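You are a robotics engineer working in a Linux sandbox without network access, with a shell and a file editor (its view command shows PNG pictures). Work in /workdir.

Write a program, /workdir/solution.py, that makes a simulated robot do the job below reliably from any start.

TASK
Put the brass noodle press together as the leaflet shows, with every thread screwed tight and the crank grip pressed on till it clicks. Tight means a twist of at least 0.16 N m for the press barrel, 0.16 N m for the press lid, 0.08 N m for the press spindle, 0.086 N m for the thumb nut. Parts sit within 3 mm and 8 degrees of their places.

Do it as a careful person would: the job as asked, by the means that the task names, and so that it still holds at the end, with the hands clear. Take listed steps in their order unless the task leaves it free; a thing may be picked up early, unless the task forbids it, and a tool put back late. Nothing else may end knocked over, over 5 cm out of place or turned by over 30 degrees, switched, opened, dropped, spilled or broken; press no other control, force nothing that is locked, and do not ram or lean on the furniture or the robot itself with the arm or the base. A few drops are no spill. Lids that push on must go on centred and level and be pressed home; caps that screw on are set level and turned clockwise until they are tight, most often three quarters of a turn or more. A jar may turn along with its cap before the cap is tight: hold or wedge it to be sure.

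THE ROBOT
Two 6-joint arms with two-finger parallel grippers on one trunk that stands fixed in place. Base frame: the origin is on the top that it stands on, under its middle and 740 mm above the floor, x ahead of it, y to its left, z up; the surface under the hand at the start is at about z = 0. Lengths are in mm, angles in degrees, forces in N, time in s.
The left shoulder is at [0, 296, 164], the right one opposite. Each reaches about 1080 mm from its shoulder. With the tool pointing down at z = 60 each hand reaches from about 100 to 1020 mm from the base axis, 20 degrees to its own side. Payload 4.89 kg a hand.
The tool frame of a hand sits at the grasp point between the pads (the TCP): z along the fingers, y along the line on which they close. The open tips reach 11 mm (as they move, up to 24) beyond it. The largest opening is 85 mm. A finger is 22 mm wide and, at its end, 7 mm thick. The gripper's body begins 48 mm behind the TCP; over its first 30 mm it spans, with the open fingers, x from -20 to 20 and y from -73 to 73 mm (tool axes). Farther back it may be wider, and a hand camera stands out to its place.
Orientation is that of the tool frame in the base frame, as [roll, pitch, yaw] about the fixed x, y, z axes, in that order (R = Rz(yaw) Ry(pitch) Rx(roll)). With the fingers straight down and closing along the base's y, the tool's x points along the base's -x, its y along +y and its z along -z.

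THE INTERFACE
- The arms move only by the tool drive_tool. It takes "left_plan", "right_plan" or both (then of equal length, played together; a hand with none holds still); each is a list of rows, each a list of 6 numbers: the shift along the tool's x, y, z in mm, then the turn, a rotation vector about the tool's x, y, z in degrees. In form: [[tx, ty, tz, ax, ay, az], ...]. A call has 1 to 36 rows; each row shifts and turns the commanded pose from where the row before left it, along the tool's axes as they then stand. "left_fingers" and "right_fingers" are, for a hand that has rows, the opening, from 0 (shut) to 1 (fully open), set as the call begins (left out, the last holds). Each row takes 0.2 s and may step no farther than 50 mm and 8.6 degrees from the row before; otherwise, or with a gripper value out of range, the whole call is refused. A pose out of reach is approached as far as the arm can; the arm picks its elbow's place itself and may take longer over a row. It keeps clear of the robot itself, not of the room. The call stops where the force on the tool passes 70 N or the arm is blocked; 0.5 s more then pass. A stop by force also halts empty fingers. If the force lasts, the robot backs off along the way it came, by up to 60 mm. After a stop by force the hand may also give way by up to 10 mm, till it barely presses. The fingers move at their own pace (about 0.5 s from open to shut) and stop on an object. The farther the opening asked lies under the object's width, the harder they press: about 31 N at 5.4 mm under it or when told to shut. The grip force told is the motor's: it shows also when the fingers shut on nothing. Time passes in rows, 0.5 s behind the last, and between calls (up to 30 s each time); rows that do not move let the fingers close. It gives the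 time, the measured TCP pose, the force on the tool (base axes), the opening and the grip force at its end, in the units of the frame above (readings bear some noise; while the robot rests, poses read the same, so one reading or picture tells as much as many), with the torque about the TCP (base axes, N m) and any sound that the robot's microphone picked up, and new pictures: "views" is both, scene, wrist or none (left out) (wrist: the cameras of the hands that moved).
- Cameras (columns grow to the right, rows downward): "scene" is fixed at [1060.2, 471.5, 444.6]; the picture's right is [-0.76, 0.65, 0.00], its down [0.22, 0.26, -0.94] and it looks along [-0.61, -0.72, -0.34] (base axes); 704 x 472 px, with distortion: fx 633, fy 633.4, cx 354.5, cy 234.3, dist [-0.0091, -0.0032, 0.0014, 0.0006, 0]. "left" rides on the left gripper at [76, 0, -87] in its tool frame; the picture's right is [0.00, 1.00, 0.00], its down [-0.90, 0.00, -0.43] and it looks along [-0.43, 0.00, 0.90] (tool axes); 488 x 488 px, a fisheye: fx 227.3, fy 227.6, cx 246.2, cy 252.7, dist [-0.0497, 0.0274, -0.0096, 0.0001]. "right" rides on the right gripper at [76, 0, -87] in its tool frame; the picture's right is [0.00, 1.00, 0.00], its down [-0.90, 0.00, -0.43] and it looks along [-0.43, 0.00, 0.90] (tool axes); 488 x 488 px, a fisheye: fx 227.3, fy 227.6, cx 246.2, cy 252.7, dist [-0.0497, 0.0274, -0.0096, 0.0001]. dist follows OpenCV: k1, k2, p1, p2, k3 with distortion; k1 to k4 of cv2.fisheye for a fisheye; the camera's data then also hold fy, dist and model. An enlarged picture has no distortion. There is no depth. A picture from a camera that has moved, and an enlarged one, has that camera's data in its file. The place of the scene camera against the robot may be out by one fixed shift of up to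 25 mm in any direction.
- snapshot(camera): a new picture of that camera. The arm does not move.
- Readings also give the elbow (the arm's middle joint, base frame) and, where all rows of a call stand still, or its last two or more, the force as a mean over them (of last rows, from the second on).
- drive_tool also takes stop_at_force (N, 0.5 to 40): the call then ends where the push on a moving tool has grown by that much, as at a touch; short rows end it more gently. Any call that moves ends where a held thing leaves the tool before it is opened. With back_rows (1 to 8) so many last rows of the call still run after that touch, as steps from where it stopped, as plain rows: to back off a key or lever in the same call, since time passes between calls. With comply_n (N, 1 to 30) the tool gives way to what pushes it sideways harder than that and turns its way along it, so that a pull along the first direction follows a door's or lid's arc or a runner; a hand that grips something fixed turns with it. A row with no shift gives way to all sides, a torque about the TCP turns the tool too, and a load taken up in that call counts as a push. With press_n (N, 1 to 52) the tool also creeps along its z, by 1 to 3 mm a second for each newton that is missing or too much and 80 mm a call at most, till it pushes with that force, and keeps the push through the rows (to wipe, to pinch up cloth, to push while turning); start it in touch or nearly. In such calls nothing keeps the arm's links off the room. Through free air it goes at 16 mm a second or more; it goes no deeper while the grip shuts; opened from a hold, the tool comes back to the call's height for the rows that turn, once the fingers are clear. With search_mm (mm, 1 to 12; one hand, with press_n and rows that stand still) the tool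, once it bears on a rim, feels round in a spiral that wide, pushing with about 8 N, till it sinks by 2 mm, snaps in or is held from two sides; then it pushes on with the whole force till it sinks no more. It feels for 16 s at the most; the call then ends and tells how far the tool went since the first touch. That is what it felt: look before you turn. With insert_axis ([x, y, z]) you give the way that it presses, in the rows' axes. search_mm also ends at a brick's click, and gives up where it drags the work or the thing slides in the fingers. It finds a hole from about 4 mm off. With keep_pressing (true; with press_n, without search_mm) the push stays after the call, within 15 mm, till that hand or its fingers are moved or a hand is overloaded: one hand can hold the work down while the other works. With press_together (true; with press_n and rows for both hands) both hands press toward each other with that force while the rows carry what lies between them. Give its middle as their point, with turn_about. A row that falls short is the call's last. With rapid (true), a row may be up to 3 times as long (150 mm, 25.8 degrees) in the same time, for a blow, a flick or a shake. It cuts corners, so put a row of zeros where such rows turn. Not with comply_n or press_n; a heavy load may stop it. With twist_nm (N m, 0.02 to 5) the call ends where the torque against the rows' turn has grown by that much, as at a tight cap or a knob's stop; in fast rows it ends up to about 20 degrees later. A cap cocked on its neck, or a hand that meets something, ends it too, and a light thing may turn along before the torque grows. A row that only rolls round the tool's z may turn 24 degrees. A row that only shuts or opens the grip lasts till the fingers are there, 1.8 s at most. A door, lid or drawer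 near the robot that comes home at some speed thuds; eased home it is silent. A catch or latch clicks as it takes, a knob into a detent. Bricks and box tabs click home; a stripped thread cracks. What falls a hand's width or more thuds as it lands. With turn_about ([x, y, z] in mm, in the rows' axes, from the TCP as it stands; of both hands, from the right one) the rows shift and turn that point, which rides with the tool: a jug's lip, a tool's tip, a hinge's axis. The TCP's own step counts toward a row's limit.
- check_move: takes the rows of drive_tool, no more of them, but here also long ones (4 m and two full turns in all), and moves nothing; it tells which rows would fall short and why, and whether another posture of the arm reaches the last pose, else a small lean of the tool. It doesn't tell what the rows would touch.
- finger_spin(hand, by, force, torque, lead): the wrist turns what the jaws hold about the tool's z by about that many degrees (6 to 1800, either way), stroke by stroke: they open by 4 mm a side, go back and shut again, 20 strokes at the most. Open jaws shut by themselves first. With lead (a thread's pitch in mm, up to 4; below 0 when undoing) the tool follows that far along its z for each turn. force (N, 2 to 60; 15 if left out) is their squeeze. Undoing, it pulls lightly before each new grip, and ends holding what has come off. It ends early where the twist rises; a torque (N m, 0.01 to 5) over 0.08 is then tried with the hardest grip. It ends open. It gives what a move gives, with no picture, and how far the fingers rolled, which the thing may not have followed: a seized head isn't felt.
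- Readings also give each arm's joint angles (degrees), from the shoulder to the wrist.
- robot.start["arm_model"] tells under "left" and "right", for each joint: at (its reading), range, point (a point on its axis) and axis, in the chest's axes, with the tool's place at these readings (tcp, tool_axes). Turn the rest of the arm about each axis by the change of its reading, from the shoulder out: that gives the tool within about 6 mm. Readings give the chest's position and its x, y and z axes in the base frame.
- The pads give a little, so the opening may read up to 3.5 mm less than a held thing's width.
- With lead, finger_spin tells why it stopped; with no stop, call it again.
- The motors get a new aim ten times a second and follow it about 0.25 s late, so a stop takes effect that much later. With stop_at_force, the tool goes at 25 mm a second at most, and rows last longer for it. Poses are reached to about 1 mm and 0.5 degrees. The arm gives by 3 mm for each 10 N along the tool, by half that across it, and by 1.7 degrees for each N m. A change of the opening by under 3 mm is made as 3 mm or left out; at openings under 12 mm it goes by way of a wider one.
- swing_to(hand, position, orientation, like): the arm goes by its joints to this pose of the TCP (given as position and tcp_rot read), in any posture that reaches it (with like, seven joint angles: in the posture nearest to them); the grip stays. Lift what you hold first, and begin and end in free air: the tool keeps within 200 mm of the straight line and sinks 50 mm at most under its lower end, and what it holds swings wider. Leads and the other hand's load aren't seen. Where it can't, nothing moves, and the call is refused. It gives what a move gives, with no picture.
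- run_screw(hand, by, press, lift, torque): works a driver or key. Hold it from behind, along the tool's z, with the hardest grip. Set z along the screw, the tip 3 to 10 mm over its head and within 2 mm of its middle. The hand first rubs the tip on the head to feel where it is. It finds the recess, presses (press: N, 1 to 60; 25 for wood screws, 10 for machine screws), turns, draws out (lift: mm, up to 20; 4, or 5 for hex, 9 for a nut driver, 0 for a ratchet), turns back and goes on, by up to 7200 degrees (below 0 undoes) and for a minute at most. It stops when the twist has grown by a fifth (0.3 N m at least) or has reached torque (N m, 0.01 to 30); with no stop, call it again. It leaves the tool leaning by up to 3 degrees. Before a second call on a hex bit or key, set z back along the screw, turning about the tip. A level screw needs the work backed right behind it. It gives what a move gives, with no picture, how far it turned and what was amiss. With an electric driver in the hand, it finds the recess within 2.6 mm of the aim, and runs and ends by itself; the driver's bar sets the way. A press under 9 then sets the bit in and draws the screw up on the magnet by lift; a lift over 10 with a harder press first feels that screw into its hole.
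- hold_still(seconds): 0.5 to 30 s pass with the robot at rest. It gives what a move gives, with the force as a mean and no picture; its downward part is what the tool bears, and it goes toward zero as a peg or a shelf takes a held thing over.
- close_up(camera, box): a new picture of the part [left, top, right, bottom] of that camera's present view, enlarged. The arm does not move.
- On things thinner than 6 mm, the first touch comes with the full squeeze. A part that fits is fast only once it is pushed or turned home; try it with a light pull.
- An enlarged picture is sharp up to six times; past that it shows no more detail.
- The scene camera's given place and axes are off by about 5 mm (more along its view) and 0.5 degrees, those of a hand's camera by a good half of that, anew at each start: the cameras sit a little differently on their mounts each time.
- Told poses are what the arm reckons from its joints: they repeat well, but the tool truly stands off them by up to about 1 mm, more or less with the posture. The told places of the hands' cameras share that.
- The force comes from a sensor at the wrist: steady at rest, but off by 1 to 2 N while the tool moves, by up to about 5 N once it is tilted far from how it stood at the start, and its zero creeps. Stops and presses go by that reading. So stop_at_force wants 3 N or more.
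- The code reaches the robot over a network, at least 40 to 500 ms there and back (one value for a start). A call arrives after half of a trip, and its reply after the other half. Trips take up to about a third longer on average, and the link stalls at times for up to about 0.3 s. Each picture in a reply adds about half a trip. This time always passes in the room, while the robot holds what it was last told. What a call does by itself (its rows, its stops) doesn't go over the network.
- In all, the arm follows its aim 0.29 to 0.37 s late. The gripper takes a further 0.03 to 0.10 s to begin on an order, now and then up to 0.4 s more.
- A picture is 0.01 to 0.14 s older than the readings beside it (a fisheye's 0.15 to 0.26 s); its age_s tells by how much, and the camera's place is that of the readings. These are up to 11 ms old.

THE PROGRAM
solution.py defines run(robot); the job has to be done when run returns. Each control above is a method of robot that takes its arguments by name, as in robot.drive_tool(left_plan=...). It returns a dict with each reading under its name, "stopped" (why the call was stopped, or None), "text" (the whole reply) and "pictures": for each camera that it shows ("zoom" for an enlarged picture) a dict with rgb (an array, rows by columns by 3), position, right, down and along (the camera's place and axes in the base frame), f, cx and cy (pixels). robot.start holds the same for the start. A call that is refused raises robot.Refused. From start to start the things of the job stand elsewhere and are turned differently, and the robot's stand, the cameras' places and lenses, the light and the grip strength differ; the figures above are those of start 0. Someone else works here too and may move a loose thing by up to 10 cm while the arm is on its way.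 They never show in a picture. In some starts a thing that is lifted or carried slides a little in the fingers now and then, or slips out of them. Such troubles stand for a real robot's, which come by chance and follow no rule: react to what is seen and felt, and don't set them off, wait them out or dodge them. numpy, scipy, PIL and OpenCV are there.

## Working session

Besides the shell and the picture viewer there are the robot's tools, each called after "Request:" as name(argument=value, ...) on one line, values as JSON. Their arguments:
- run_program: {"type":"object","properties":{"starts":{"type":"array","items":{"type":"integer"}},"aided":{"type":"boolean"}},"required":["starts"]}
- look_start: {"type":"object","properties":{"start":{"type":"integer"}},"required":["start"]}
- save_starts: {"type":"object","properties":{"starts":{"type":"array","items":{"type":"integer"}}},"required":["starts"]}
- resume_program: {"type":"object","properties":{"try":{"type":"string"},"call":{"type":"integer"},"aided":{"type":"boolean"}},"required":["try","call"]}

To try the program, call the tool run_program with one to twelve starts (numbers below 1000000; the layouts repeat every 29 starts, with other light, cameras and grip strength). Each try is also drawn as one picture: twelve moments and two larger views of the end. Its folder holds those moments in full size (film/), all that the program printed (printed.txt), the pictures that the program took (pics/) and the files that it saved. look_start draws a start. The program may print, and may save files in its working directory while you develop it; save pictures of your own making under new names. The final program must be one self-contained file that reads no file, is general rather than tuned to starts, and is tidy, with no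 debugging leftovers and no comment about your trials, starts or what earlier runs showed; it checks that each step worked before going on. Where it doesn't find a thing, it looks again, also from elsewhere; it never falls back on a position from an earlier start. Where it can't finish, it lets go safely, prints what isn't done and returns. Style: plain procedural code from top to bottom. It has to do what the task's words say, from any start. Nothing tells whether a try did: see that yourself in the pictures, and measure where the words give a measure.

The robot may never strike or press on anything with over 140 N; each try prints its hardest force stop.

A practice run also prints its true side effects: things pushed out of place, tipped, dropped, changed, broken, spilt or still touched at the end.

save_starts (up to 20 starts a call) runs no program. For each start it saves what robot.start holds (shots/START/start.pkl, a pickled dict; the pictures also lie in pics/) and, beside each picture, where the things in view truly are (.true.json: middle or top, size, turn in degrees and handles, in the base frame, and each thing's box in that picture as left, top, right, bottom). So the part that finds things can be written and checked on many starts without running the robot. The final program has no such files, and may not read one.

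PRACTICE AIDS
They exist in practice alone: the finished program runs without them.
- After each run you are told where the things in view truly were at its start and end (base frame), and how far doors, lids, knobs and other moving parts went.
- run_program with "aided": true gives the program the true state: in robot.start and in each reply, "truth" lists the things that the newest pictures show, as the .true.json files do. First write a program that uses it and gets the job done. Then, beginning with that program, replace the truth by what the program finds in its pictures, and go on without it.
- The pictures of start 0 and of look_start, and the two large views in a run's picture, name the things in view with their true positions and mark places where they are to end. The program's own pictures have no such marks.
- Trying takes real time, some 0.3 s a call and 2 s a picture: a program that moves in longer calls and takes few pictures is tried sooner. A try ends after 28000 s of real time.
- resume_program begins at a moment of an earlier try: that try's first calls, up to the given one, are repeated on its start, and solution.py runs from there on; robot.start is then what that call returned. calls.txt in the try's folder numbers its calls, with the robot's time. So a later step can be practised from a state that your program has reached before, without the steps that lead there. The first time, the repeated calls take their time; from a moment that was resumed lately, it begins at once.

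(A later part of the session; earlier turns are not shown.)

```bash
cd /workdir; ls; ls src dev runs | head -100; wc -l src/* dev/*
```

```text
dev
pics
runs
shots
solution.py
src
start0
tmp
dev:
aid.py
base.py
bp.py
build_truth.sh
c_truth.py
e1.py
e10.py
e2.py
e3.py
e4.py
e5.py
e6.py
e7.py
e8.py
e9.py
layouts.py
mock.py
mont.py
rec.py

runs:
002_start0
004_start0
005_start0
006_start0
007_start0
008_start0
009_start0
010_start0
011_start0
012_start0
013_start1
013_start12
013_start3
013_start8
014_start10
014_start13
014_start18
014_start3
014_start5
015_start1
015_start10
015_start12
015_start13
015_start18
015_start19
015_start2
015_start3
015_start4
015_start5
015_start7
015_start8
016_start3
016_start8
017_start1
017_start10
017_start12
017_start13
017_start18
017_start19
017_start2
017_start4
017_start5
017_start7

src:
a_head.py
b_motion.py
d_job.py
   43 src/a_head.py
  241 src/b_motion.py
  291 src/d_job.py
   73 dev/aid.py
   99 dev/base.py
   20 dev/bp.py
    1 dev/build_truth.sh
  168 dev/c_truth.py
   22 dev/e1.py
   22 dev/e10.py
   53 dev/e2.py
   17 dev/e3.py
   21 dev/e4.py
   24 dev/e5.py
   64 dev/e6.py
   16 dev/e7.py
   19 dev/e8.py
   30 dev/e9.py
    7 dev/layouts.py
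   71 dev/mock.py
   13 dev/mont.py
   12 dev/rec.py
 1327 total
```

```bash
cd /workdir; cat src/a_head.py src/b_motion.py
```

```text
"""Assemble the brass noodle press with one arm, guided by its hand camera and its wrist sensor.

Lengths are in mm, angles in degrees. A part's place is the middle of its foot (the crank's: of its square hole).
"""
import cv2
import numpy as np
from scipy import ndimage, optimize
from scipy.spatial.transform import Rotation

UP = np.array([0.0, 0.0, 1.0])
STILL = [0.0] * 6
BOARD_TOP = 12.0
BOARD_HALF = np.array([360.0, 170.0])
STAND_PLATE = 62.0

ORDER = ['die', 'barrel', 'piston', 'lid', 'spindle', 'crank', 'nut', 'grip']

# width: between the pads; tips, low: height of the finger tips over the foot, upright and tilted;
# bulk: (radius, top) of each tier.
# Heights of the foot on the press: rim, where it first can touch; stop, where it comes to rest; home, when done.
PARTS = {
    'die': dict(width=46.0, tips=8.0, low=4.0, bulk=[(23, 16)], rim=68.0, stop=62.0, home=62.0),
    'barrel': dict(width=54.0, tips=62.0, low=62.0, bulk=[(32, 7), (27.5, 85)], rim=78.0, stop=67.3, home=62.0,
                   pitch=2.0, turns=2.5, twist=0.27),
    'piston': dict(width=16.0, tips=50.0, low=42.0, bulk=[(23, 12), (8, 60.5)], rim=147.0, stop=78.0, home=78.0),
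    'lid': dict(width=31.0, tips=17.0, low=16.5, bulk=[(30, 14), (16, 28)], rim=147.0, stop=143.3, home=137.0,
                pitch=2.0, turns=3.0, twist=0.27),
    'spindle': dict(width=25.5, tips=30.0, low=29.0, bulk=[(13, 39.5), (6, 60)], rim=165.0, stop=149.0, home=139.6,
                    pitch=1.5, turns=6.0, twist=0.20),
    'crank': dict(width=18.0, tips=2.5, low=2.5, bulk=[(10, 9)], rim=199.5, stop=179.0, home=179.0),
    'nut': dict(width=25.5, tips=7.0, low=4.0, bulk=[(13, 16)], rim=199.5, stop=194.0, home=188.0,
                pitch=1.0, turns=6.0, twist=0.16),
    'grip': dict(width=22.6, tips=22.0, low=20.0, bulk=[(11.5, 40)], rim=210.0, stop=188.9, home=188.0),
}
CRANK_ARM = 64.0

state = {}      # the newest readings
aim = {}        # the commanded pose of each hand
world = {}      # what has been found: hand, board, leaflet, camera correction
places = {}     # name: (foot, yaw) of the stand and of each part, as last seen
fitted = []     # the parts that are on the press


# ---------------------------------------------------------------- moving

def read(reply):
    state.update(reply)
    return reply


def reading(name):
    return state[world['hand'] + '_' + name]


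def measured(hand=None):
    hand = hand or world['hand']
    turn = Rotation.from_euler('xyz', state[hand + '_tcp_rot'], degrees=True)
    return np.array(state[hand + '_position'], float), turn.as_matrix()


def level(yaw):
    return np.array([np.cos(np.radians(yaw)), np.sin(np.radians(yaw)), 0.0])


def spun(yaw):
    return np.column_stack([level(yaw), level(yaw + 90), UP])


def wrap(angle, period=360.0):
    return (angle + period / 2) % period - period / 2


def facing(yaw, tilt=0.0):
    """Tool axes with the fingers down and closing level; a tilt leans the wrist toward the yaw."""
    c, s = np.cos(np.radians(tilt)), np.sin(np.radians(tilt))
    return spun(yaw) @ np.array([[-c, 0, -s], [0, 1, 0], [s, 0, -c]])


def side_of(hand):
    return 1 if hand == 'right' else -1


def angles_of(hand=None):
    """Yaw and tilt of the commanded pose, the yaw counted as the wrist is wound."""
    hand = hand or world['hand']
    axes, joints = aim[hand][1], state[hand + '_joint angles']
    wound = side_of(hand) * (joints[0] - joints[6])
    yaw = np.degrees(np.arctan2(-axes[0, 1], axes[1, 1]))
    return wound + wrap(yaw - wound), np.degrees(np.arcsin(axes[2, 0]))


def tip_reach(opening):
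    """How far the finger tips stand out beyond the TCP."""
    return float(np.interp(opening, [0, 10, 25, 40, 55, 70, 85], [24, 24.2, 23.8, 22.4, 19.8, 16.2, 10.9]))


def follow(robot, poses, opening=None, hand=None, **options):
    """Drive through these poses, as a rule one row each. Gives False if a call was stopped."""
    hand = hand or world['hand']
    rows, (place, axes) = [], aim[hand]
    for next_place, next_axes in poses:
        turn = Rotation.from_matrix(axes.T @ next_axes).as_rotvec(degrees=True)
        shift = axes.T @ (next_place - place)
        only_rolls = np.abs(turn[:2]).max() < 4e-4 and np.linalg.norm(shift) < 0.95
        count = int(np.linalg.norm(turn) / (24.0 if only_rolls else 8.5)) + 1
        for _ in range(count):
            row = np.r_[axes.T @ (next_place - place), turn] / count
            rows.append([round(float(v), 3) + 0.0 for v in row])
            axes = axes @ Rotation.from_rotvec(turn / count, degrees=True).as_matrix()
        place, axes = next_place, next_axes
    if opening is not None:
        options[hand + '_fingers'] = float(np.clip(opening / 85, 0, 1))
    for first in range(0, len(rows), 36):
        reply = read(robot.drive_tool(**{hand + '_plan': rows[first:first + 36]}, **options))
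        if reply['stopped']:
            break
    now = measured(hand)
    astray = np.linalg.norm(now[0] - place) > 4.0
    aim[hand] = now if reply['stopped'] or 'press_n' in options or astray else (place, axes)
    return not reply['stopped']


def line(start, end, step):
    """Poses on the straight way between two (place, yaw, tilt). An upright hand does the rest of a long roll last."""
    start, end = np.r_[start[0], start[1:]], np.r_[end[0], end[1:]]
    length, roll = np.linalg.norm((end - start)[:3]), end[3] - start[3]
    if start[4] == end[4] == 0:
        count = int(np.ceil(length / step))
        corner = np.r_[end[:3], start[3] + np.clip(roll, -8.4 * count, 8.4 * count), 0.0]
        legs = [(start, corner, count), (corner, end, int(np.ceil(abs(end[3] - corner[3]) / 23.9 - 1e-6)))]
    else:
        legs = [(start, end, int(np.ceil(max(length / step, np.hypot(roll, end[4] - start[4]) / 8.4))))]
    way = [a + (b - a) * (i + 1) / count for a, b, count in legs for i in range(count)]
    return [(w[:3], facing(w[3], w[4])) for w in way]


def stance(hand=None):
    """The commanded pose as (place, yaw, tilt)."""
    yaw, tilt = angles_of(hand)
    return aim[hand or world['hand']][0], yaw, tilt if abs(tilt) > 1 else 0.0


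def move(robot, place, yaw=None, tilt=0.0, step=40.0, rest=0, hand=None, **options):
    """Go straight to a pose, or only to a place if no yaw is given, and stand still there for some rows."""
    start = stance(hand)
    end = (np.array(place, float), *(start[1:] if yaw is None else (yaw, tilt)))
    poses = line(start, end, step)[:-1] + [(end[0], facing(*end[1:]))] * (1 + rest)
    return follow(robot, poses, hand=hand, **options)


def rise(robot, height, **options):
    return move(robot, aim[world['hand']][0] + height * UP, **options)


def set_fingers(robot, opening):
    follow(robot, [aim[world['hand']]], opening)
    return reading('width')


# ---------------------------------------------------------------- keeping clear

def heading_of(wrist, hand=None):
    """Direction of the arm's plane with the middle of the wrist there."""
    hand = hand or world['hand']
    d = wrist - world['base'][hand]
    offset = np.arcsin(min(1.0, 134 / np.hypot(d[0], d[1])))
    return np.degrees(np.arctan2(d[1], d[0]) - side_of(hand) * offset)


def hand_balls(opening):
    """Balls (x, y, z, radius) in the tool frame that cover the fingers, the gripper and its camera."""
    half, tip = opening / 2, tip_reach(opening)
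    balls = [(0, 0, -75, 32), (76, 0, -92, 28), (45, 0, -112, 22), (-45, 0, -100, 30)]
    balls += [(0, 0, z, 45) for z in (-115, -160, -205)]
    for s in (-1, 1):
        balls += [(x, s * (half + 3.5), tip - 3.5, 3.5) for x in (-7.5, 0, 7.5)]
        balls += [(x, s * (half + 7), tip - z, 7) for x in (-4.5, 4.5) for z in (13, 24, 35)]
        balls += [(x, s * (half + 10), tip - 52, 12) for x in (-9, 9)]
        balls += [(0, s * min(half + 18, 52), tip - 70, 21)]
    return np.array(balls, float)


def arm_balls(place, axes):
    """Balls that cover the arm from the shoulder to the wrist, its heading, and the reach it has to spare."""
    hand = world['hand']
    base, wrist = world['base'][hand], place - 242 * axes[:, 2]
    heading = heading_of(wrist)
    ahead, left = level(heading), level(heading + 90)
    inward = side_of(hand) * left
    link = np.cross(axes[:, 2], left)
    knee = wrist - 100 * link / np.linalg.norm(link)
    out, up = (knee - base) @ ahead, (knee - base)[2]
    span = np.hypot(out, up)
    lift = np.arctan2(up, out) + np.arccos(np.clip((425 ** 2 + span ** 2 - 392 ** 2) / (850 * span), -1, 1))
    upper = np.cos(lift) * ahead + np.sin(lift) * UP
    elbow, end = base + 425 * upper + 7 * inward, knee - 127 * inward
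    balls = [(*(base + 138 * inward + s * upper), 54 if s < 100 else 45) for s in range(0, 425, 15)]
    for a, b, count in ((elbow, end, 10), (end, knee, 4), (knee, wrist, 3)):
        balls += [(*(a + s * (b - a)), 52) for s in np.linspace(0, 1, count)]
    return np.array(balls), heading, 817 - span


def leaflet_points():
    """Points on the leaflet's leaning face and on the strut behind it."""
    middle, yaw = world['leaflet']
    face = [(x, -94 + 148 * t, 5 + 258 * t) for x in np.linspace(-210, 210, 29) for t in np.linspace(0, 1, 16)]
    strut = [(x, 92 - 72 * t, 200 * t) for x in np.linspace(-120, 120, 9) for t in np.linspace(0.4, 1, 9)]
    return middle + np.array(face + strut) @ spun(yaw).T


def leaflet_gap(place, axes, hand_shape):
    """Room left between the leaflet and the arm, its shoulder drum and the hand."""
    if 'leaflet points' not in world:
        return 100.0
    points, hand = world['leaflet points'], world['hand']
    balls, heading, _ = arm_balls(place, axes)
    big = hand_shape[hand_shape[:, 3] > 15]
    balls = np.vstack([balls, np.c_[place + big[:, :3] @ axes.T, big[:, 3]]])
    gap = (np.linalg.norm(points[:, None] - balls[:, :3], axis=2) - balls[:, 3]).min()
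    d = (points - world['base'][hand]) @ spun(heading)
    radial, axial = np.hypot(d[:, 0], d[:, 2]) - 62, side_of(hand) * d[:, 1] - 208
    drum = np.where((radial > 0) & (axial > 0), np.hypot(radial, axial), np.maximum(radial, axial))
    return min(gap, drum.min())


def fixtures():
    """Posts (x, y, radius, top) that cover the stand and the wooden holders of the board."""
    middle, yaw = world['board']
    posts = [(x, y - 10, 24, 28) for x in (-53, 0, 53) for y in (-53, 0, 53)]
    posts += [(130, 70, 22, 40), (280, 10, 4, 34), (220, 20, 4, 30)]
    posts += [(x, y, 6, 20) for x in (173, 223) for y in (-92, -80, -68)]
    posts = np.array(posts, float)
    posts[:, :2] = middle[:2] + posts[:, :2] @ spun(yaw)[:2, :2].T
    return np.vstack([posts, [*places['stand'][0][:2], 43, 68]])


def posts_of(name):
    foot, yaw = places[name]
    if name != 'crank':
        return [(foot[0], foot[1], radius, foot[2] + top) for radius, top in PARTS[name]['bulk']]
    bar = [(*(foot + s * level(yaw))[:2], 11, foot[2] + 9) for s in np.linspace(-2, CRANK_ARM + 1, 7)]
    return bar + [(*(foot + CRANK_ARM * level(yaw))[:2], 4, foot[2] + 31)]


def obstacles(skip=None):
    posts = [post for name in ORDER if name in places and name != skip for post in posts_of(name)]
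    return np.vstack([fixtures(), np.reshape(posts, (-1, 4))])


def post_gaps(balls, posts):
    """Room between each ball and each post."""
    beside = np.linalg.norm(balls[:, None, :2] - posts[:, :2], axis=2) - posts[:, 2]
    above = balls[:, 2:3] - posts[:, 3]
    return np.where((beside > 0) & (above > 0), np.hypot(beside, above), np.maximum(beside, above)) - balls[:, 3:]


def held_balls(held):
    """Balls in the tool frame that cover the underside of the held part."""
    foot, axes = held['foot'], facing(0, held['tilt'])
    if held['name'] == 'crank':
        spots = [(s, 0, 8) for s in np.linspace(-3, CRANK_ARM + 3, 8)]
    else:
        radius = PARTS[held['name']]['bulk'][0][0]
        spots = [(radius - 8) * level(a) + 8 * UP for a in range(0, 360, 45)]
    return np.c_[foot + np.array(spots) @ axes, np.full(len(spots), 8.0)]


def travel(robot, place, yaw, tilt=0.0, held=None, rest=0, **options):
    """Go up, over and down to a pose, no higher than it takes to pass over everything."""
    start, end = stance(), (np.array(place, float), yaw, tilt)
    posts = obstacles(held and held['name'])
    shape = hand_balls(max(reading('width'), options.get('opening') or 0))
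    if held:
        shape = np.vstack([shape, held_balls(held)])
    floor, step = 0.0, 30.0 if held else 40.0
    way = [(start[0], facing(*start[1:]))] + line(start, end, step)
    for point, axes in way + [((a[0] + b[0]) / 2, a[1]) for a, b in zip(way, way[1:])]:
        balls = np.c_[point + shape[:, :3] @ axes.T, shape[:, 3]]
        near = np.linalg.norm(balls[:, None, :2] - posts[:, :2], axis=2) < posts[:, 2] + balls[:, 3:] + 10
        tops = np.where(near, posts[:, 3], BOARD_TOP).max(axis=1)
        floor = max(floor, point[2] + (tops + 8 - balls[:, 2] + balls[:, 3]).max())
    above = [(np.r_[p[:2], max(p[2], floor)], *angles) for p, *angles in (start, end)]
    poses = line(start, above[0], step) + line(above[0], above[1], step) + line(above[1], end, step)
    return follow(robot, poses[:-1] + [(end[0], facing(yaw, tilt))] * (1 + rest), **options)
```

```bash
cd /workdir; cat src/d_job.py dev/c_truth.py
```

```text
# ---------------------------------------------------------------- taking a part

def grasp_point(name, tilt):
    """Where the part's foot is to lie in the tool frame."""
    part = PARTS[name]
    tips = part['tips'] if tilt == 0 else part['low']
    pinch = np.array([-min(8.0, 0.3 * tilt), 0, tip_reach(part['width'])])
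    along = np.array([10.0, 0, 0]) if name == 'crank' else 0
    return pinch + along - tips * facing(0, tilt)[2]


def grasp_choices(name, foot, tilts):
    """Ways to take a part standing there, as (cost, yaw, tilt, opening, room from the leaflet), the best first."""
    part, posts, choices = PARTS[name], obstacles(name), []
    for tilt in tilts:
        around = heading_of(foot + 120 * np.sin(np.radians(tilt)) * level(90 * side_of(world['hand'])))
        yaws = around + np.arange(-150, 151, 15.0)
        if name == 'crank':
            yaws = [around + wrap(places[name][1] - around)]
        for yaw in yaws:
            axes = facing(yaw, tilt)
            place = foot - axes @ grasp_point(name, tilt)
            arm, heading, spare = arm_balls(place, axes)
            eye = place + axes @ [76, 0, -87] + 40 * UP
            sight = np.array([(*(eye + s * (foot + 10 * UP - eye)), 6) for s in np.linspace(0.2, 0.85, 8)])
            hidden = post_gaps(sight, posts).min() < 0
            room = leaflet_gap(place, axes, hand_balls(85))
            cost = (0.2 * tilt + 15 * (tilt > 0) + 0.01 * abs(yaw - heading) + 6 * hidden + 2 * max(0, 10 - room)
                    + 10 * max(0, 15 - spare) + 10 * max(0, 15 - post_gaps(arm, posts).min()))
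            for margin in (8.0, 5.0, 3.0):
                opening = part['width'] + 2 * margin
                shape = hand_balls(opening)
                gap = post_gaps(np.c_[place + shape[:, :3] @ axes.T, shape[:, 3]], posts).min()
                tight = 0.3 * max(0, 15 - gap) + 8 * max(0, 4 - gap) + 1.5 * (8 - margin)
                choices.append((cost + tight, yaw, tilt, opening, room))
    return sorted(choices)


def best_grasp(name):
    choices = grasp_choices(name, places[name][0], [0])
    if choices[0][0] > 15 and name != 'crank':
        choices = sorted(choices + grasp_choices(name, places[name][0], [15, 25, 35, 45]))
    return choices[0][1:4]


def pick(robot, name):
    """Look at the part from close by and take it. Gives how it lies in the hand, or None."""
    part = PARTS[name]
    yaw, tilt, opening = best_grasp(name)
    axes, local = facing(yaw, tilt), grasp_point(name, tilt)
    hover = (part['bulk'][-1][1] - part['tips'] + 25) * UP
    travel(robot, places[name][0] - axes @ local + hover, yaw, tilt, opening=opening, rest=1, stop_at_force=None)
    expected = places[name][0]
    if not see_loose(robot, name):
        places.pop(name)
        return None
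    if np.linalg.norm(places[name][0] - expected) > 10:
        return None
    if name == 'crank':
        yaw += wrap(places[name][1] - yaw)
        axes = facing(yaw)
    target = places[name][0] - axes @ local
    move(robot, target + hover - 15 * UP, yaw, tilt)
    reached = move(robot, target, step=5, rest=1, stop_at_force=5)
    if not (reached and see_between(robot, name)):
        move(robot, target + hover, step=15)
        return None
    if abs(set_fingers(robot, 0) - part['width']) > 4:
        set_fingers(robot, opening)
        move(robot, target + hover, step=15)
        return None
    return see_taken(robot, name, tilt)


def free_spot(name):
    """The nearest free place on the board where the part can be taken from straight above."""
    middle, yaw = world['board']
    radius = PARTS[name]['bulk'][0][0]
    grid = np.array([(x, y, BOARD_TOP) for x in np.arange(-320, 321, 20) for y in np.arange(-130, 131, 20)])
    spots = np.r_[middle[:2], 0] + grid @ spun(yaw).T
    gaps = post_gaps(np.c_[spots, np.full(len(spots), radius)], obstacles(name)).min(axis=1)
    costs = []
    for spot, gap in zip(spots[gaps > 10], gaps[gaps > 10]):
        axes = facing(heading_of(spot) + 90 * side_of(world['hand']))
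        place = spot - axes @ grasp_point(name, 0)
        room = leaflet_gap(place, axes, hand_balls(85))
        far = max(0, 40 - arm_balls(place, axes)[2])
        costs.append(np.linalg.norm(spot - places[name][0]) + 30 * max(0, 14 - room) + 8 * max(0, 40 - gap) + 30 * far)
    return spots[gaps > 10][np.argmin(costs)]


def put_down(robot, held, spot, yaw):
    """Stand the held part on the board."""
    name, tilt = held['name'], held['tilt']
    target = spot - facing(yaw, tilt) @ held['foot']
    if travel(robot, target + 12 * UP, yaw, tilt, held):
        move(robot, target - 3 * UP, step=2, stop_at_force=3)
        rise(robot, 0.8)
    set_fingers(robot, PARTS[name]['width'] + 12)
    places[name] = (spot, yaw)
    rise(robot, PARTS[name]['bulk'][-1][1] - PARTS[name]['tips'] + 25, step=15)


# ---------------------------------------------------------------- setting it on the press

def holding(name):
    return abs(reading('width') - PARTS[name]['width']) < 4 and reading('gripper_force') > 5


def foot_of(held):
    place, axes = measured()
    return place + axes @ held['foot']


def start_yaw(name):
    """The hand's yaw for setting the part on."""
    heading = heading_of(world['target'])
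    if name == 'crank':
        wanted = world['square'] + 90 * np.round((world['board'][1] - world['square']) / 90)
        return heading + wrap(wanted - heading)
    return heading + (150 if 'pitch' in PARTS[name] else 0)


def carry(robot, held, yaw):
    """Bring the held part over its seat: low across the board, then up beside the press."""
    name = held['name']
    target = np.r_[world['target'][:2], PARTS[name]['rim'] + 12] - facing(yaw, held['tilt']) @ held['foot']
    start = aim[world['hand']][0]
    away = np.linalg.norm((start - target)[:2])
    if away > 200:
        beside = np.r_[target[:2] + (start - target)[:2] * 160 / away, start[2] + 10]
        posts = obstacles(name)
        near = np.linalg.norm(posts[:, :2] - beside[:2], axis=1) < posts[:, 2] + 70
        beside[2] += max(posts[near, 3], default=BOARD_TOP) - places[name][0][2]
        if not travel(robot, beside, angles_of()[0], held['tilt'], held):
            return False
    return travel(robot, target, yaw, held['tilt'], held, rest=1) and holding(name)


def insert(robot, held, yaw):
    """Lower the part into its seat, feeling for it where it lands on a rim."""
    part, hand = PARTS[held['name']], world['hand']
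    axes = facing(yaw, held['tilt'])
    down = [float(v) for v in -axes[2]]
    above = np.r_[world['target'][:2], part['rim'] + 3.5]
    move(robot, above - axes @ held['foot'], yaw, held['tilt'], step=5, rest=1)
    miss = foot_of(held) - above
    level_at = [aim[hand][0] - np.r_[0.7 * miss[:2], miss[2]] + (z - above[2]) * UP
                for z in (part['rim'] - 4, part['stop'] + 5, part['stop'] - 2)]
    poses, start = [], stance()
    for place, step in zip(level_at, (1.5, 4.0, 1.2)):
        if place[2] < start[0][2] and place[2] >= level_at[2][2]:
            poses += line(start, (place, *start[1:]), step)
            start = (place, *start[1:])
    follow(robot, poses, stop_at_force=4)
    for options in (dict(press_n=7), dict(press_n=8, search_mm=3)):
        if foot_of(held)[2] < part['stop'] + 1.2 or not holding(held['name']):
            break
        follow(robot, [aim[hand]] * 5, insert_axis=down, **options)
        if part['stop'] + 3 < foot_of(held)[2] < part['rim'] - 3:
            move(robot, aim[hand][0] + (part['stop'] - 2 - foot_of(held)[2]) * UP, step=2, stop_at_force=5)
    return holding(held['name']) and foot_of(held)[2] < part['stop'] + 1.5


def turn_down(robot, held, angle, step, pitch, **options):
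    """Turn the held part clockwise about its own axis, following its thread. Gives the angle turned."""
    place, yaw, tilt = stance()
    foot = place + facing(yaw, tilt) @ held['foot']
    if tilt or abs(held['foot'][0]) > 2:
        step = min(step, 8.4)
    count = int(np.ceil(abs(angle) / step))
    poses = []
    for turned in np.arange(1, count + 1) * angle / count:
        axes = facing(yaw - turned, tilt)
        poses.append((foot - axes @ held['foot'] - pitch * turned / 360 * UP, axes))
    free = follow(robot, poses, **options)
    return yaw - angles_of()[0], free


def regrip(robot, held):
    """Let go, wind the wrist back and take the part again from straight above."""
    name, part = held['name'], PARTS[held['name']]
    height = max(foot_of(held)[2], part['home'])
    set_fingers(robot, part['width'] + 9)
    foot, yaw = np.r_[world['target'][:2], height], heading_of(world['target']) + 150
    move(robot, foot - facing(yaw) @ grasp_point(name, 0), yaw)
    zero = reading('wrist_torque')[2]
    set_fingers(robot, 0)
    place, axes = measured()
    return dict(name=name, tilt=0.0, foot=np.array([0, 0, place[2] - height]), zero=zero)


def screw_home(robot, held):
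    """Screw the part down stroke by stroke, then tighten it in small steps, reading the twist at rest."""
    name, part = held['name'], PARTS[held['name']]
    total, turned, seated = 360 * part['turns'], 0.0, False
    held['zero'] = 0.0
    for _ in range(int(total / 280) + 7):
        room = angles_of()[0] - heading_of(world['target']) + 150
        if turned < total - 100:
            angle = min(room if held['tilt'] == 0 else 90, total - 70 - turned)
            done, free = turn_down(robot, held, angle, 23.9, part['pitch'], twist_nm=0.1)
            turned, room, seated = turned + done, room - done, not free
        if not seated and turned >= total - 100 and room > 20 and held['tilt'] == 0:
            done, free = turn_down(robot, held, room, 5.0, part['pitch'], twist_nm=0.08)
            turned, room, seated = turned + done, room - done, not free
        log('stroke', name, round(turned), seated, foot_of(held).round(1), reading('wrist_force'), reading('wrist_torque')[2], reading('width'))
        if seated and foot_of(held)[2] > part['home'] + 1.5:
            seated = False
        while seated and room > -10:
            done, _ = turn_down(robot, held, 2.0, 2.0, part['pitch'])
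            turned, room = turned + done, room - done
            log('  creep', round(turned), reading('wrist_torque')[2], held['zero'])
            if reading('wrist_torque')[2] - held['zero'] >= part['twist']:
                return True
        if not holding(name):
            return False
        held.update(regrip(robot, held))
        seated = False
    return False


def let_go(robot, name):
    """Open the fingers and draw them up off the part."""
    part = PARTS[name]
    set_fingers(robot, part['width'] + (4 if name == 'piston' else 10))
    top = part['home'] + part['bulk'][-1][1] if name != 'crank' else PARTS['grip']['rim']
    place = aim[world['hand']][0]
    move(robot, np.r_[place[:2], max(top, 150.0 * (name == 'piston')) + 50], step=10)


def press_grip(robot):
    """Push the grip home with the shut finger tips."""
    top = PARTS['grip']['stop'] + 40
    move(robot, np.r_[world['target'][:2], top + tip_reach(0) + 12], opening=0, rest=3)
    rise(robot, -16, step=2, stop_at_force=4)
    follow(robot, [aim[world['hand']]] * 10, press_n=27)
    clicked = 'snap' in state['text'] or 'click' in state['text']
    rise(robot, 30, step=15)
    return clicked


def fit_part(robot, name):
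    """Fetch one part and fit it, starting over where a step didn't work."""
    for _ in range(8):
        if name not in places and not search(robot, name):
            return False
        held = pick(robot, name)
        if held is None:
            continue
        if held['tilt'] > 0:
            put_down(robot, held, free_spot(name), angles_of()[0])
            continue
        yaw = start_yaw(name)
        if not (carry(robot, held, yaw) and see_held(robot, held)):
            log('LOST', name, state['stopped'], state['text'][-300:])
            if not holding(name):
                places.pop(name)
                continue
        if not insert(robot, held, yaw):
            log('NOT IN', name, foot_of(held).round(1))
            if holding(name):
                rise(robot, PARTS[name]['rim'] + 15 - foot_of(held)[2], step=10)
                put_down(robot, held, free_spot(name), yaw)
            else:
                places.pop(name)
            continue
        log('in', name, foot_of(held).round(1), reading('wrist_force'))
        tight = screw_home(robot, held) if 'pitch' in PARTS[name] else True
        let_go(robot, name)
        places[name] = (np.r_[world['target'][:2], PARTS[name]['home']], yaw)
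        if name == 'grip':
            tight = press_grip(robot)
        log('tight', name, tight)
        fitted.append(name)
        return see_fitted(robot, name)
    return False


def run(robot):
    read(robot.start)
    for hand in ('left', 'right'):
        aim[hand] = measured(hand)
    world['base'] = {hand: np.array(state['chest position']) + state['arm_model'][hand]['point'][0]
                     for hand in ('left', 'right')}
    if not look_around(robot):
        return
    for name in ORDER:
        if not fit_part(robot, name):
            print('not done:', name)
            break
def mount_of(hand):
    return world['mount'][hand]


def fisheye_pixels(cam, points):
    d = (np.asarray(points, float) - cam['position']) @ np.column_stack([cam['right'], cam['down'], cam['along']])
    off = np.hypot(d[..., 0], d[..., 1]) + 1e-9
    a = np.arctan2(off, d[..., 2])
    bent = a * np.polyval([*cam['dist'][::-1], 1], a * a) / off
    return np.stack([cam['cx'] + cam['f'] * bent * d[..., 0], cam['cy'] + cam['fy'] * bent * d[..., 1]], -1)


def zoom(robot, middle, radius):
    hand = world['hand']
    place, axes = measured()
    lens = world['lens']
    cam = dict(lens, position=place + axes @ lens['position'], **{k: axes @ lens[k] for k in ('right', 'down', 'along')})
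    u, v = fisheye_pixels(cam, middle)
    half = np.clip(cam['f'] * radius / np.linalg.norm(middle - cam['position']), 41, 130)
    u, v = np.clip([u, v], half, 488 - half)
    box = [int(round(x)) for x in (u - half, v - half, u + half, v + half)]
    return read(robot.close_up(camera=hand, box=box))['pictures']['zoom']


def true_place(name):
    t = truth(name)
    if t is None:
        return None
    c = np.array(t['centre'], float)
    if name == 'crank':
        return np.r_[c[:2] - 31.3 * level(t['yaw'])[:2], t['foot_top_z'][0]], t['yaw']
    return np.r_[c[:2], t['foot_top_z'][0]], t['yaw']


def part_zoom(robot, name, foot, yaw=0):
    h = PARTS[name]['bulk'][-1][1]
    r = PARTS[name]['bulk'][0][0]
    if name == 'crank':
        return zoom(robot, foot + 25 * level(yaw) + 10 * UP, 55)
    return zoom(robot, foot + h / 2 * UP, max(r + 12, 0.35 * h + r + 5))


def tlog(tag, name):
    t = truth(name)
    p, R = measured()
    if t:
        log(tag, name, 'true', t['centre'], 'yaw', t['yaw'], 'tilt', t['tilt'], t['foot_top_z'], 'in tool', (R.T @ (np.array(t['centre']) - p)).round(1), 'w', reading('width'))
    else:
        log(tag, name, 'no truth')
    return t


def see_loose(robot, name):
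    part_zoom(robot, name, *places[name])
    t = tlog('look', name)
    if t is None or t['tilt'] > 10:
        return False
    places[name] = true_place(name)
    return True


def see_between(robot, name):
    part_zoom(robot, name, *places[name])
    t = tlog('between', name)
    ok = t is not None and np.linalg.norm(true_place(name)[0] - places[name][0]) < 3
    if not ok:
        log('MOVED', name)
    return ok


def see_taken(robot, name, tilt):
    part_zoom(robot, name, *places[name])
    tlog('taken', name)
    p, R = measured()
    foot = R.T @ (places[name][0] - p)
    foot[1] = 0
    t = truth(name)
    return dict(name=name, tilt=tilt, foot=foot, ref=t and R.T @ (np.array(t['centre']) - p))


def see_held(robot, held):
    name = held['name']
    part_zoom(robot, name, foot_of(held), angles_of()[0])
    t = tlog('held', name)
    if t is None or held['ref'] is None:
        return True
    p, R = measured()
    d = R.T @ (np.array(t['centre']) - p) - held['ref']
    if np.linalg.norm(d) > 2.8 or t['tilt'] > 2:
        log('SLID', name, d.round(1), t['tilt'])
        held['foot'] = held['foot'] + d * [1, 0, 1]
    return True


def see_fitted(robot, name):
    foot, yaw = places[name]
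    top = {'die': 78, 'barrel': 147, 'piston': 147, 'lid': 165, 'spindle': 200, 'crank': 210, 'nut': 210, 'grip': 228}[name]
    heading = heading_of(foot)
    spot = foot
    if name == 'nut':
        spot = places['crank'][0] + CRANK_ARM * level(places['crank'][1])
    order = (-90, 90) if angles_of()[0] < heading else (90, -90)
    for y in order:
        move(robot, np.r_[spot[:2], top + 45], heading + y, opening=85, rest=1)
        zoom(robot, np.r_[spot[:2], top - 12], {'barrel': 42, 'piston': 42, 'die': 50, 'lid': 42, 'spindle': 28, 'crank': 30, 'nut': 28, 'grip': 35}[name])
        if name in ('nut', 'crank', 'grip'):
            zoom(robot, places['crank'][0] + 30 * level(places['crank'][1]) + 15 * UP, 60)
    t = tlog('fitted', name)
    if name == 'spindle':
        world['square'] = t['yaw']
    if name == 'nut':
        t = tlog('fitted', 'crank')
        places['crank'] = (places['crank'][0], t['yaw'])
        world['target'] = places['crank'][0] + CRANK_ARM * level(t['yaw'])
    return True


def search(robot, name):
    yaw = world['board'][1] - 90
    travel(robot, np.r_[places['stand'][0][:2] - 70 * level(yaw)[:2], 290], yaw, opening=85, rest=1)
    read(robot.snapshot(camera=world['hand']))
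    t = tlog('SEARCH', name)
    if t is None or t['tilt'] > 10:
        return False
    places[name] = true_place(name)
    return True


def look_around(robot):
    hand = world['hand'] = 'right'
    cam = robot.start['pictures'][hand]
    p, R = measured()
    world['lens'] = dict({k: v for k, v in cam.items() if k != 'rgb'}, position=R.T @ (cam['position'] - p), **{k: R.T @ cam[k] for k in ('right', 'down', 'along')})
    b = truth('board')
    world['board'] = (np.r_[b['centre'][:2], 0], b['yaw'])
    places['stand'] = true_place('stand')
    stand = places['stand'][0]
    world['target'] = np.r_[stand[:2], 0]
    move(robot, [450, 420, 360], 0, hand='left')
    rise(robot, 330 - aim[hand][0][2])
    heading = heading_of(stand)
    L = truth('leaflet')
    for dx, z, y in ((0, 300, 0), (0, 200, 120), (0, 112, 120), (0, 112, 0), (0, 112, -120), (0, 200, -120)):
        move(robot, np.r_[stand[:2] - (z > 250) * 70 * level(heading)[:2], z], heading + y, rest=1, step=40 if z < 250 else 45)
        zoom(robot, np.r_[stand[:2], 64], 52)
        if z > 150:
            read(robot.snapshot(camera=hand))
            L = truth('leaflet') or L
            for n in ORDER:
                if truth(n):
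                    places[n] = true_place(n)
    if L is None:
        L = dict(centre=[225, -140], yaw=88)
    log('leaflet', L)
    world['leaflet'] = (np.r_[L['centre'][:2], 0], L['yaw'])
    world['leaflet points'] = leaflet_points()
    middle, yaw = world['board']
    rise(robot, 80)
    for u, y, tilt in ((220, yaw - 90, 0), (-220, yaw, 25)):
        eye = middle + u * level(yaw) + 357 * UP
        move(robot, eye - facing(y, tilt) @ [76, 0, -87], y, tilt, rest=1)
        read(robot.snapshot(camera=hand))
        for n in ORDER:
            if truth(n):
                places[n] = true_place(n)
    return True
```

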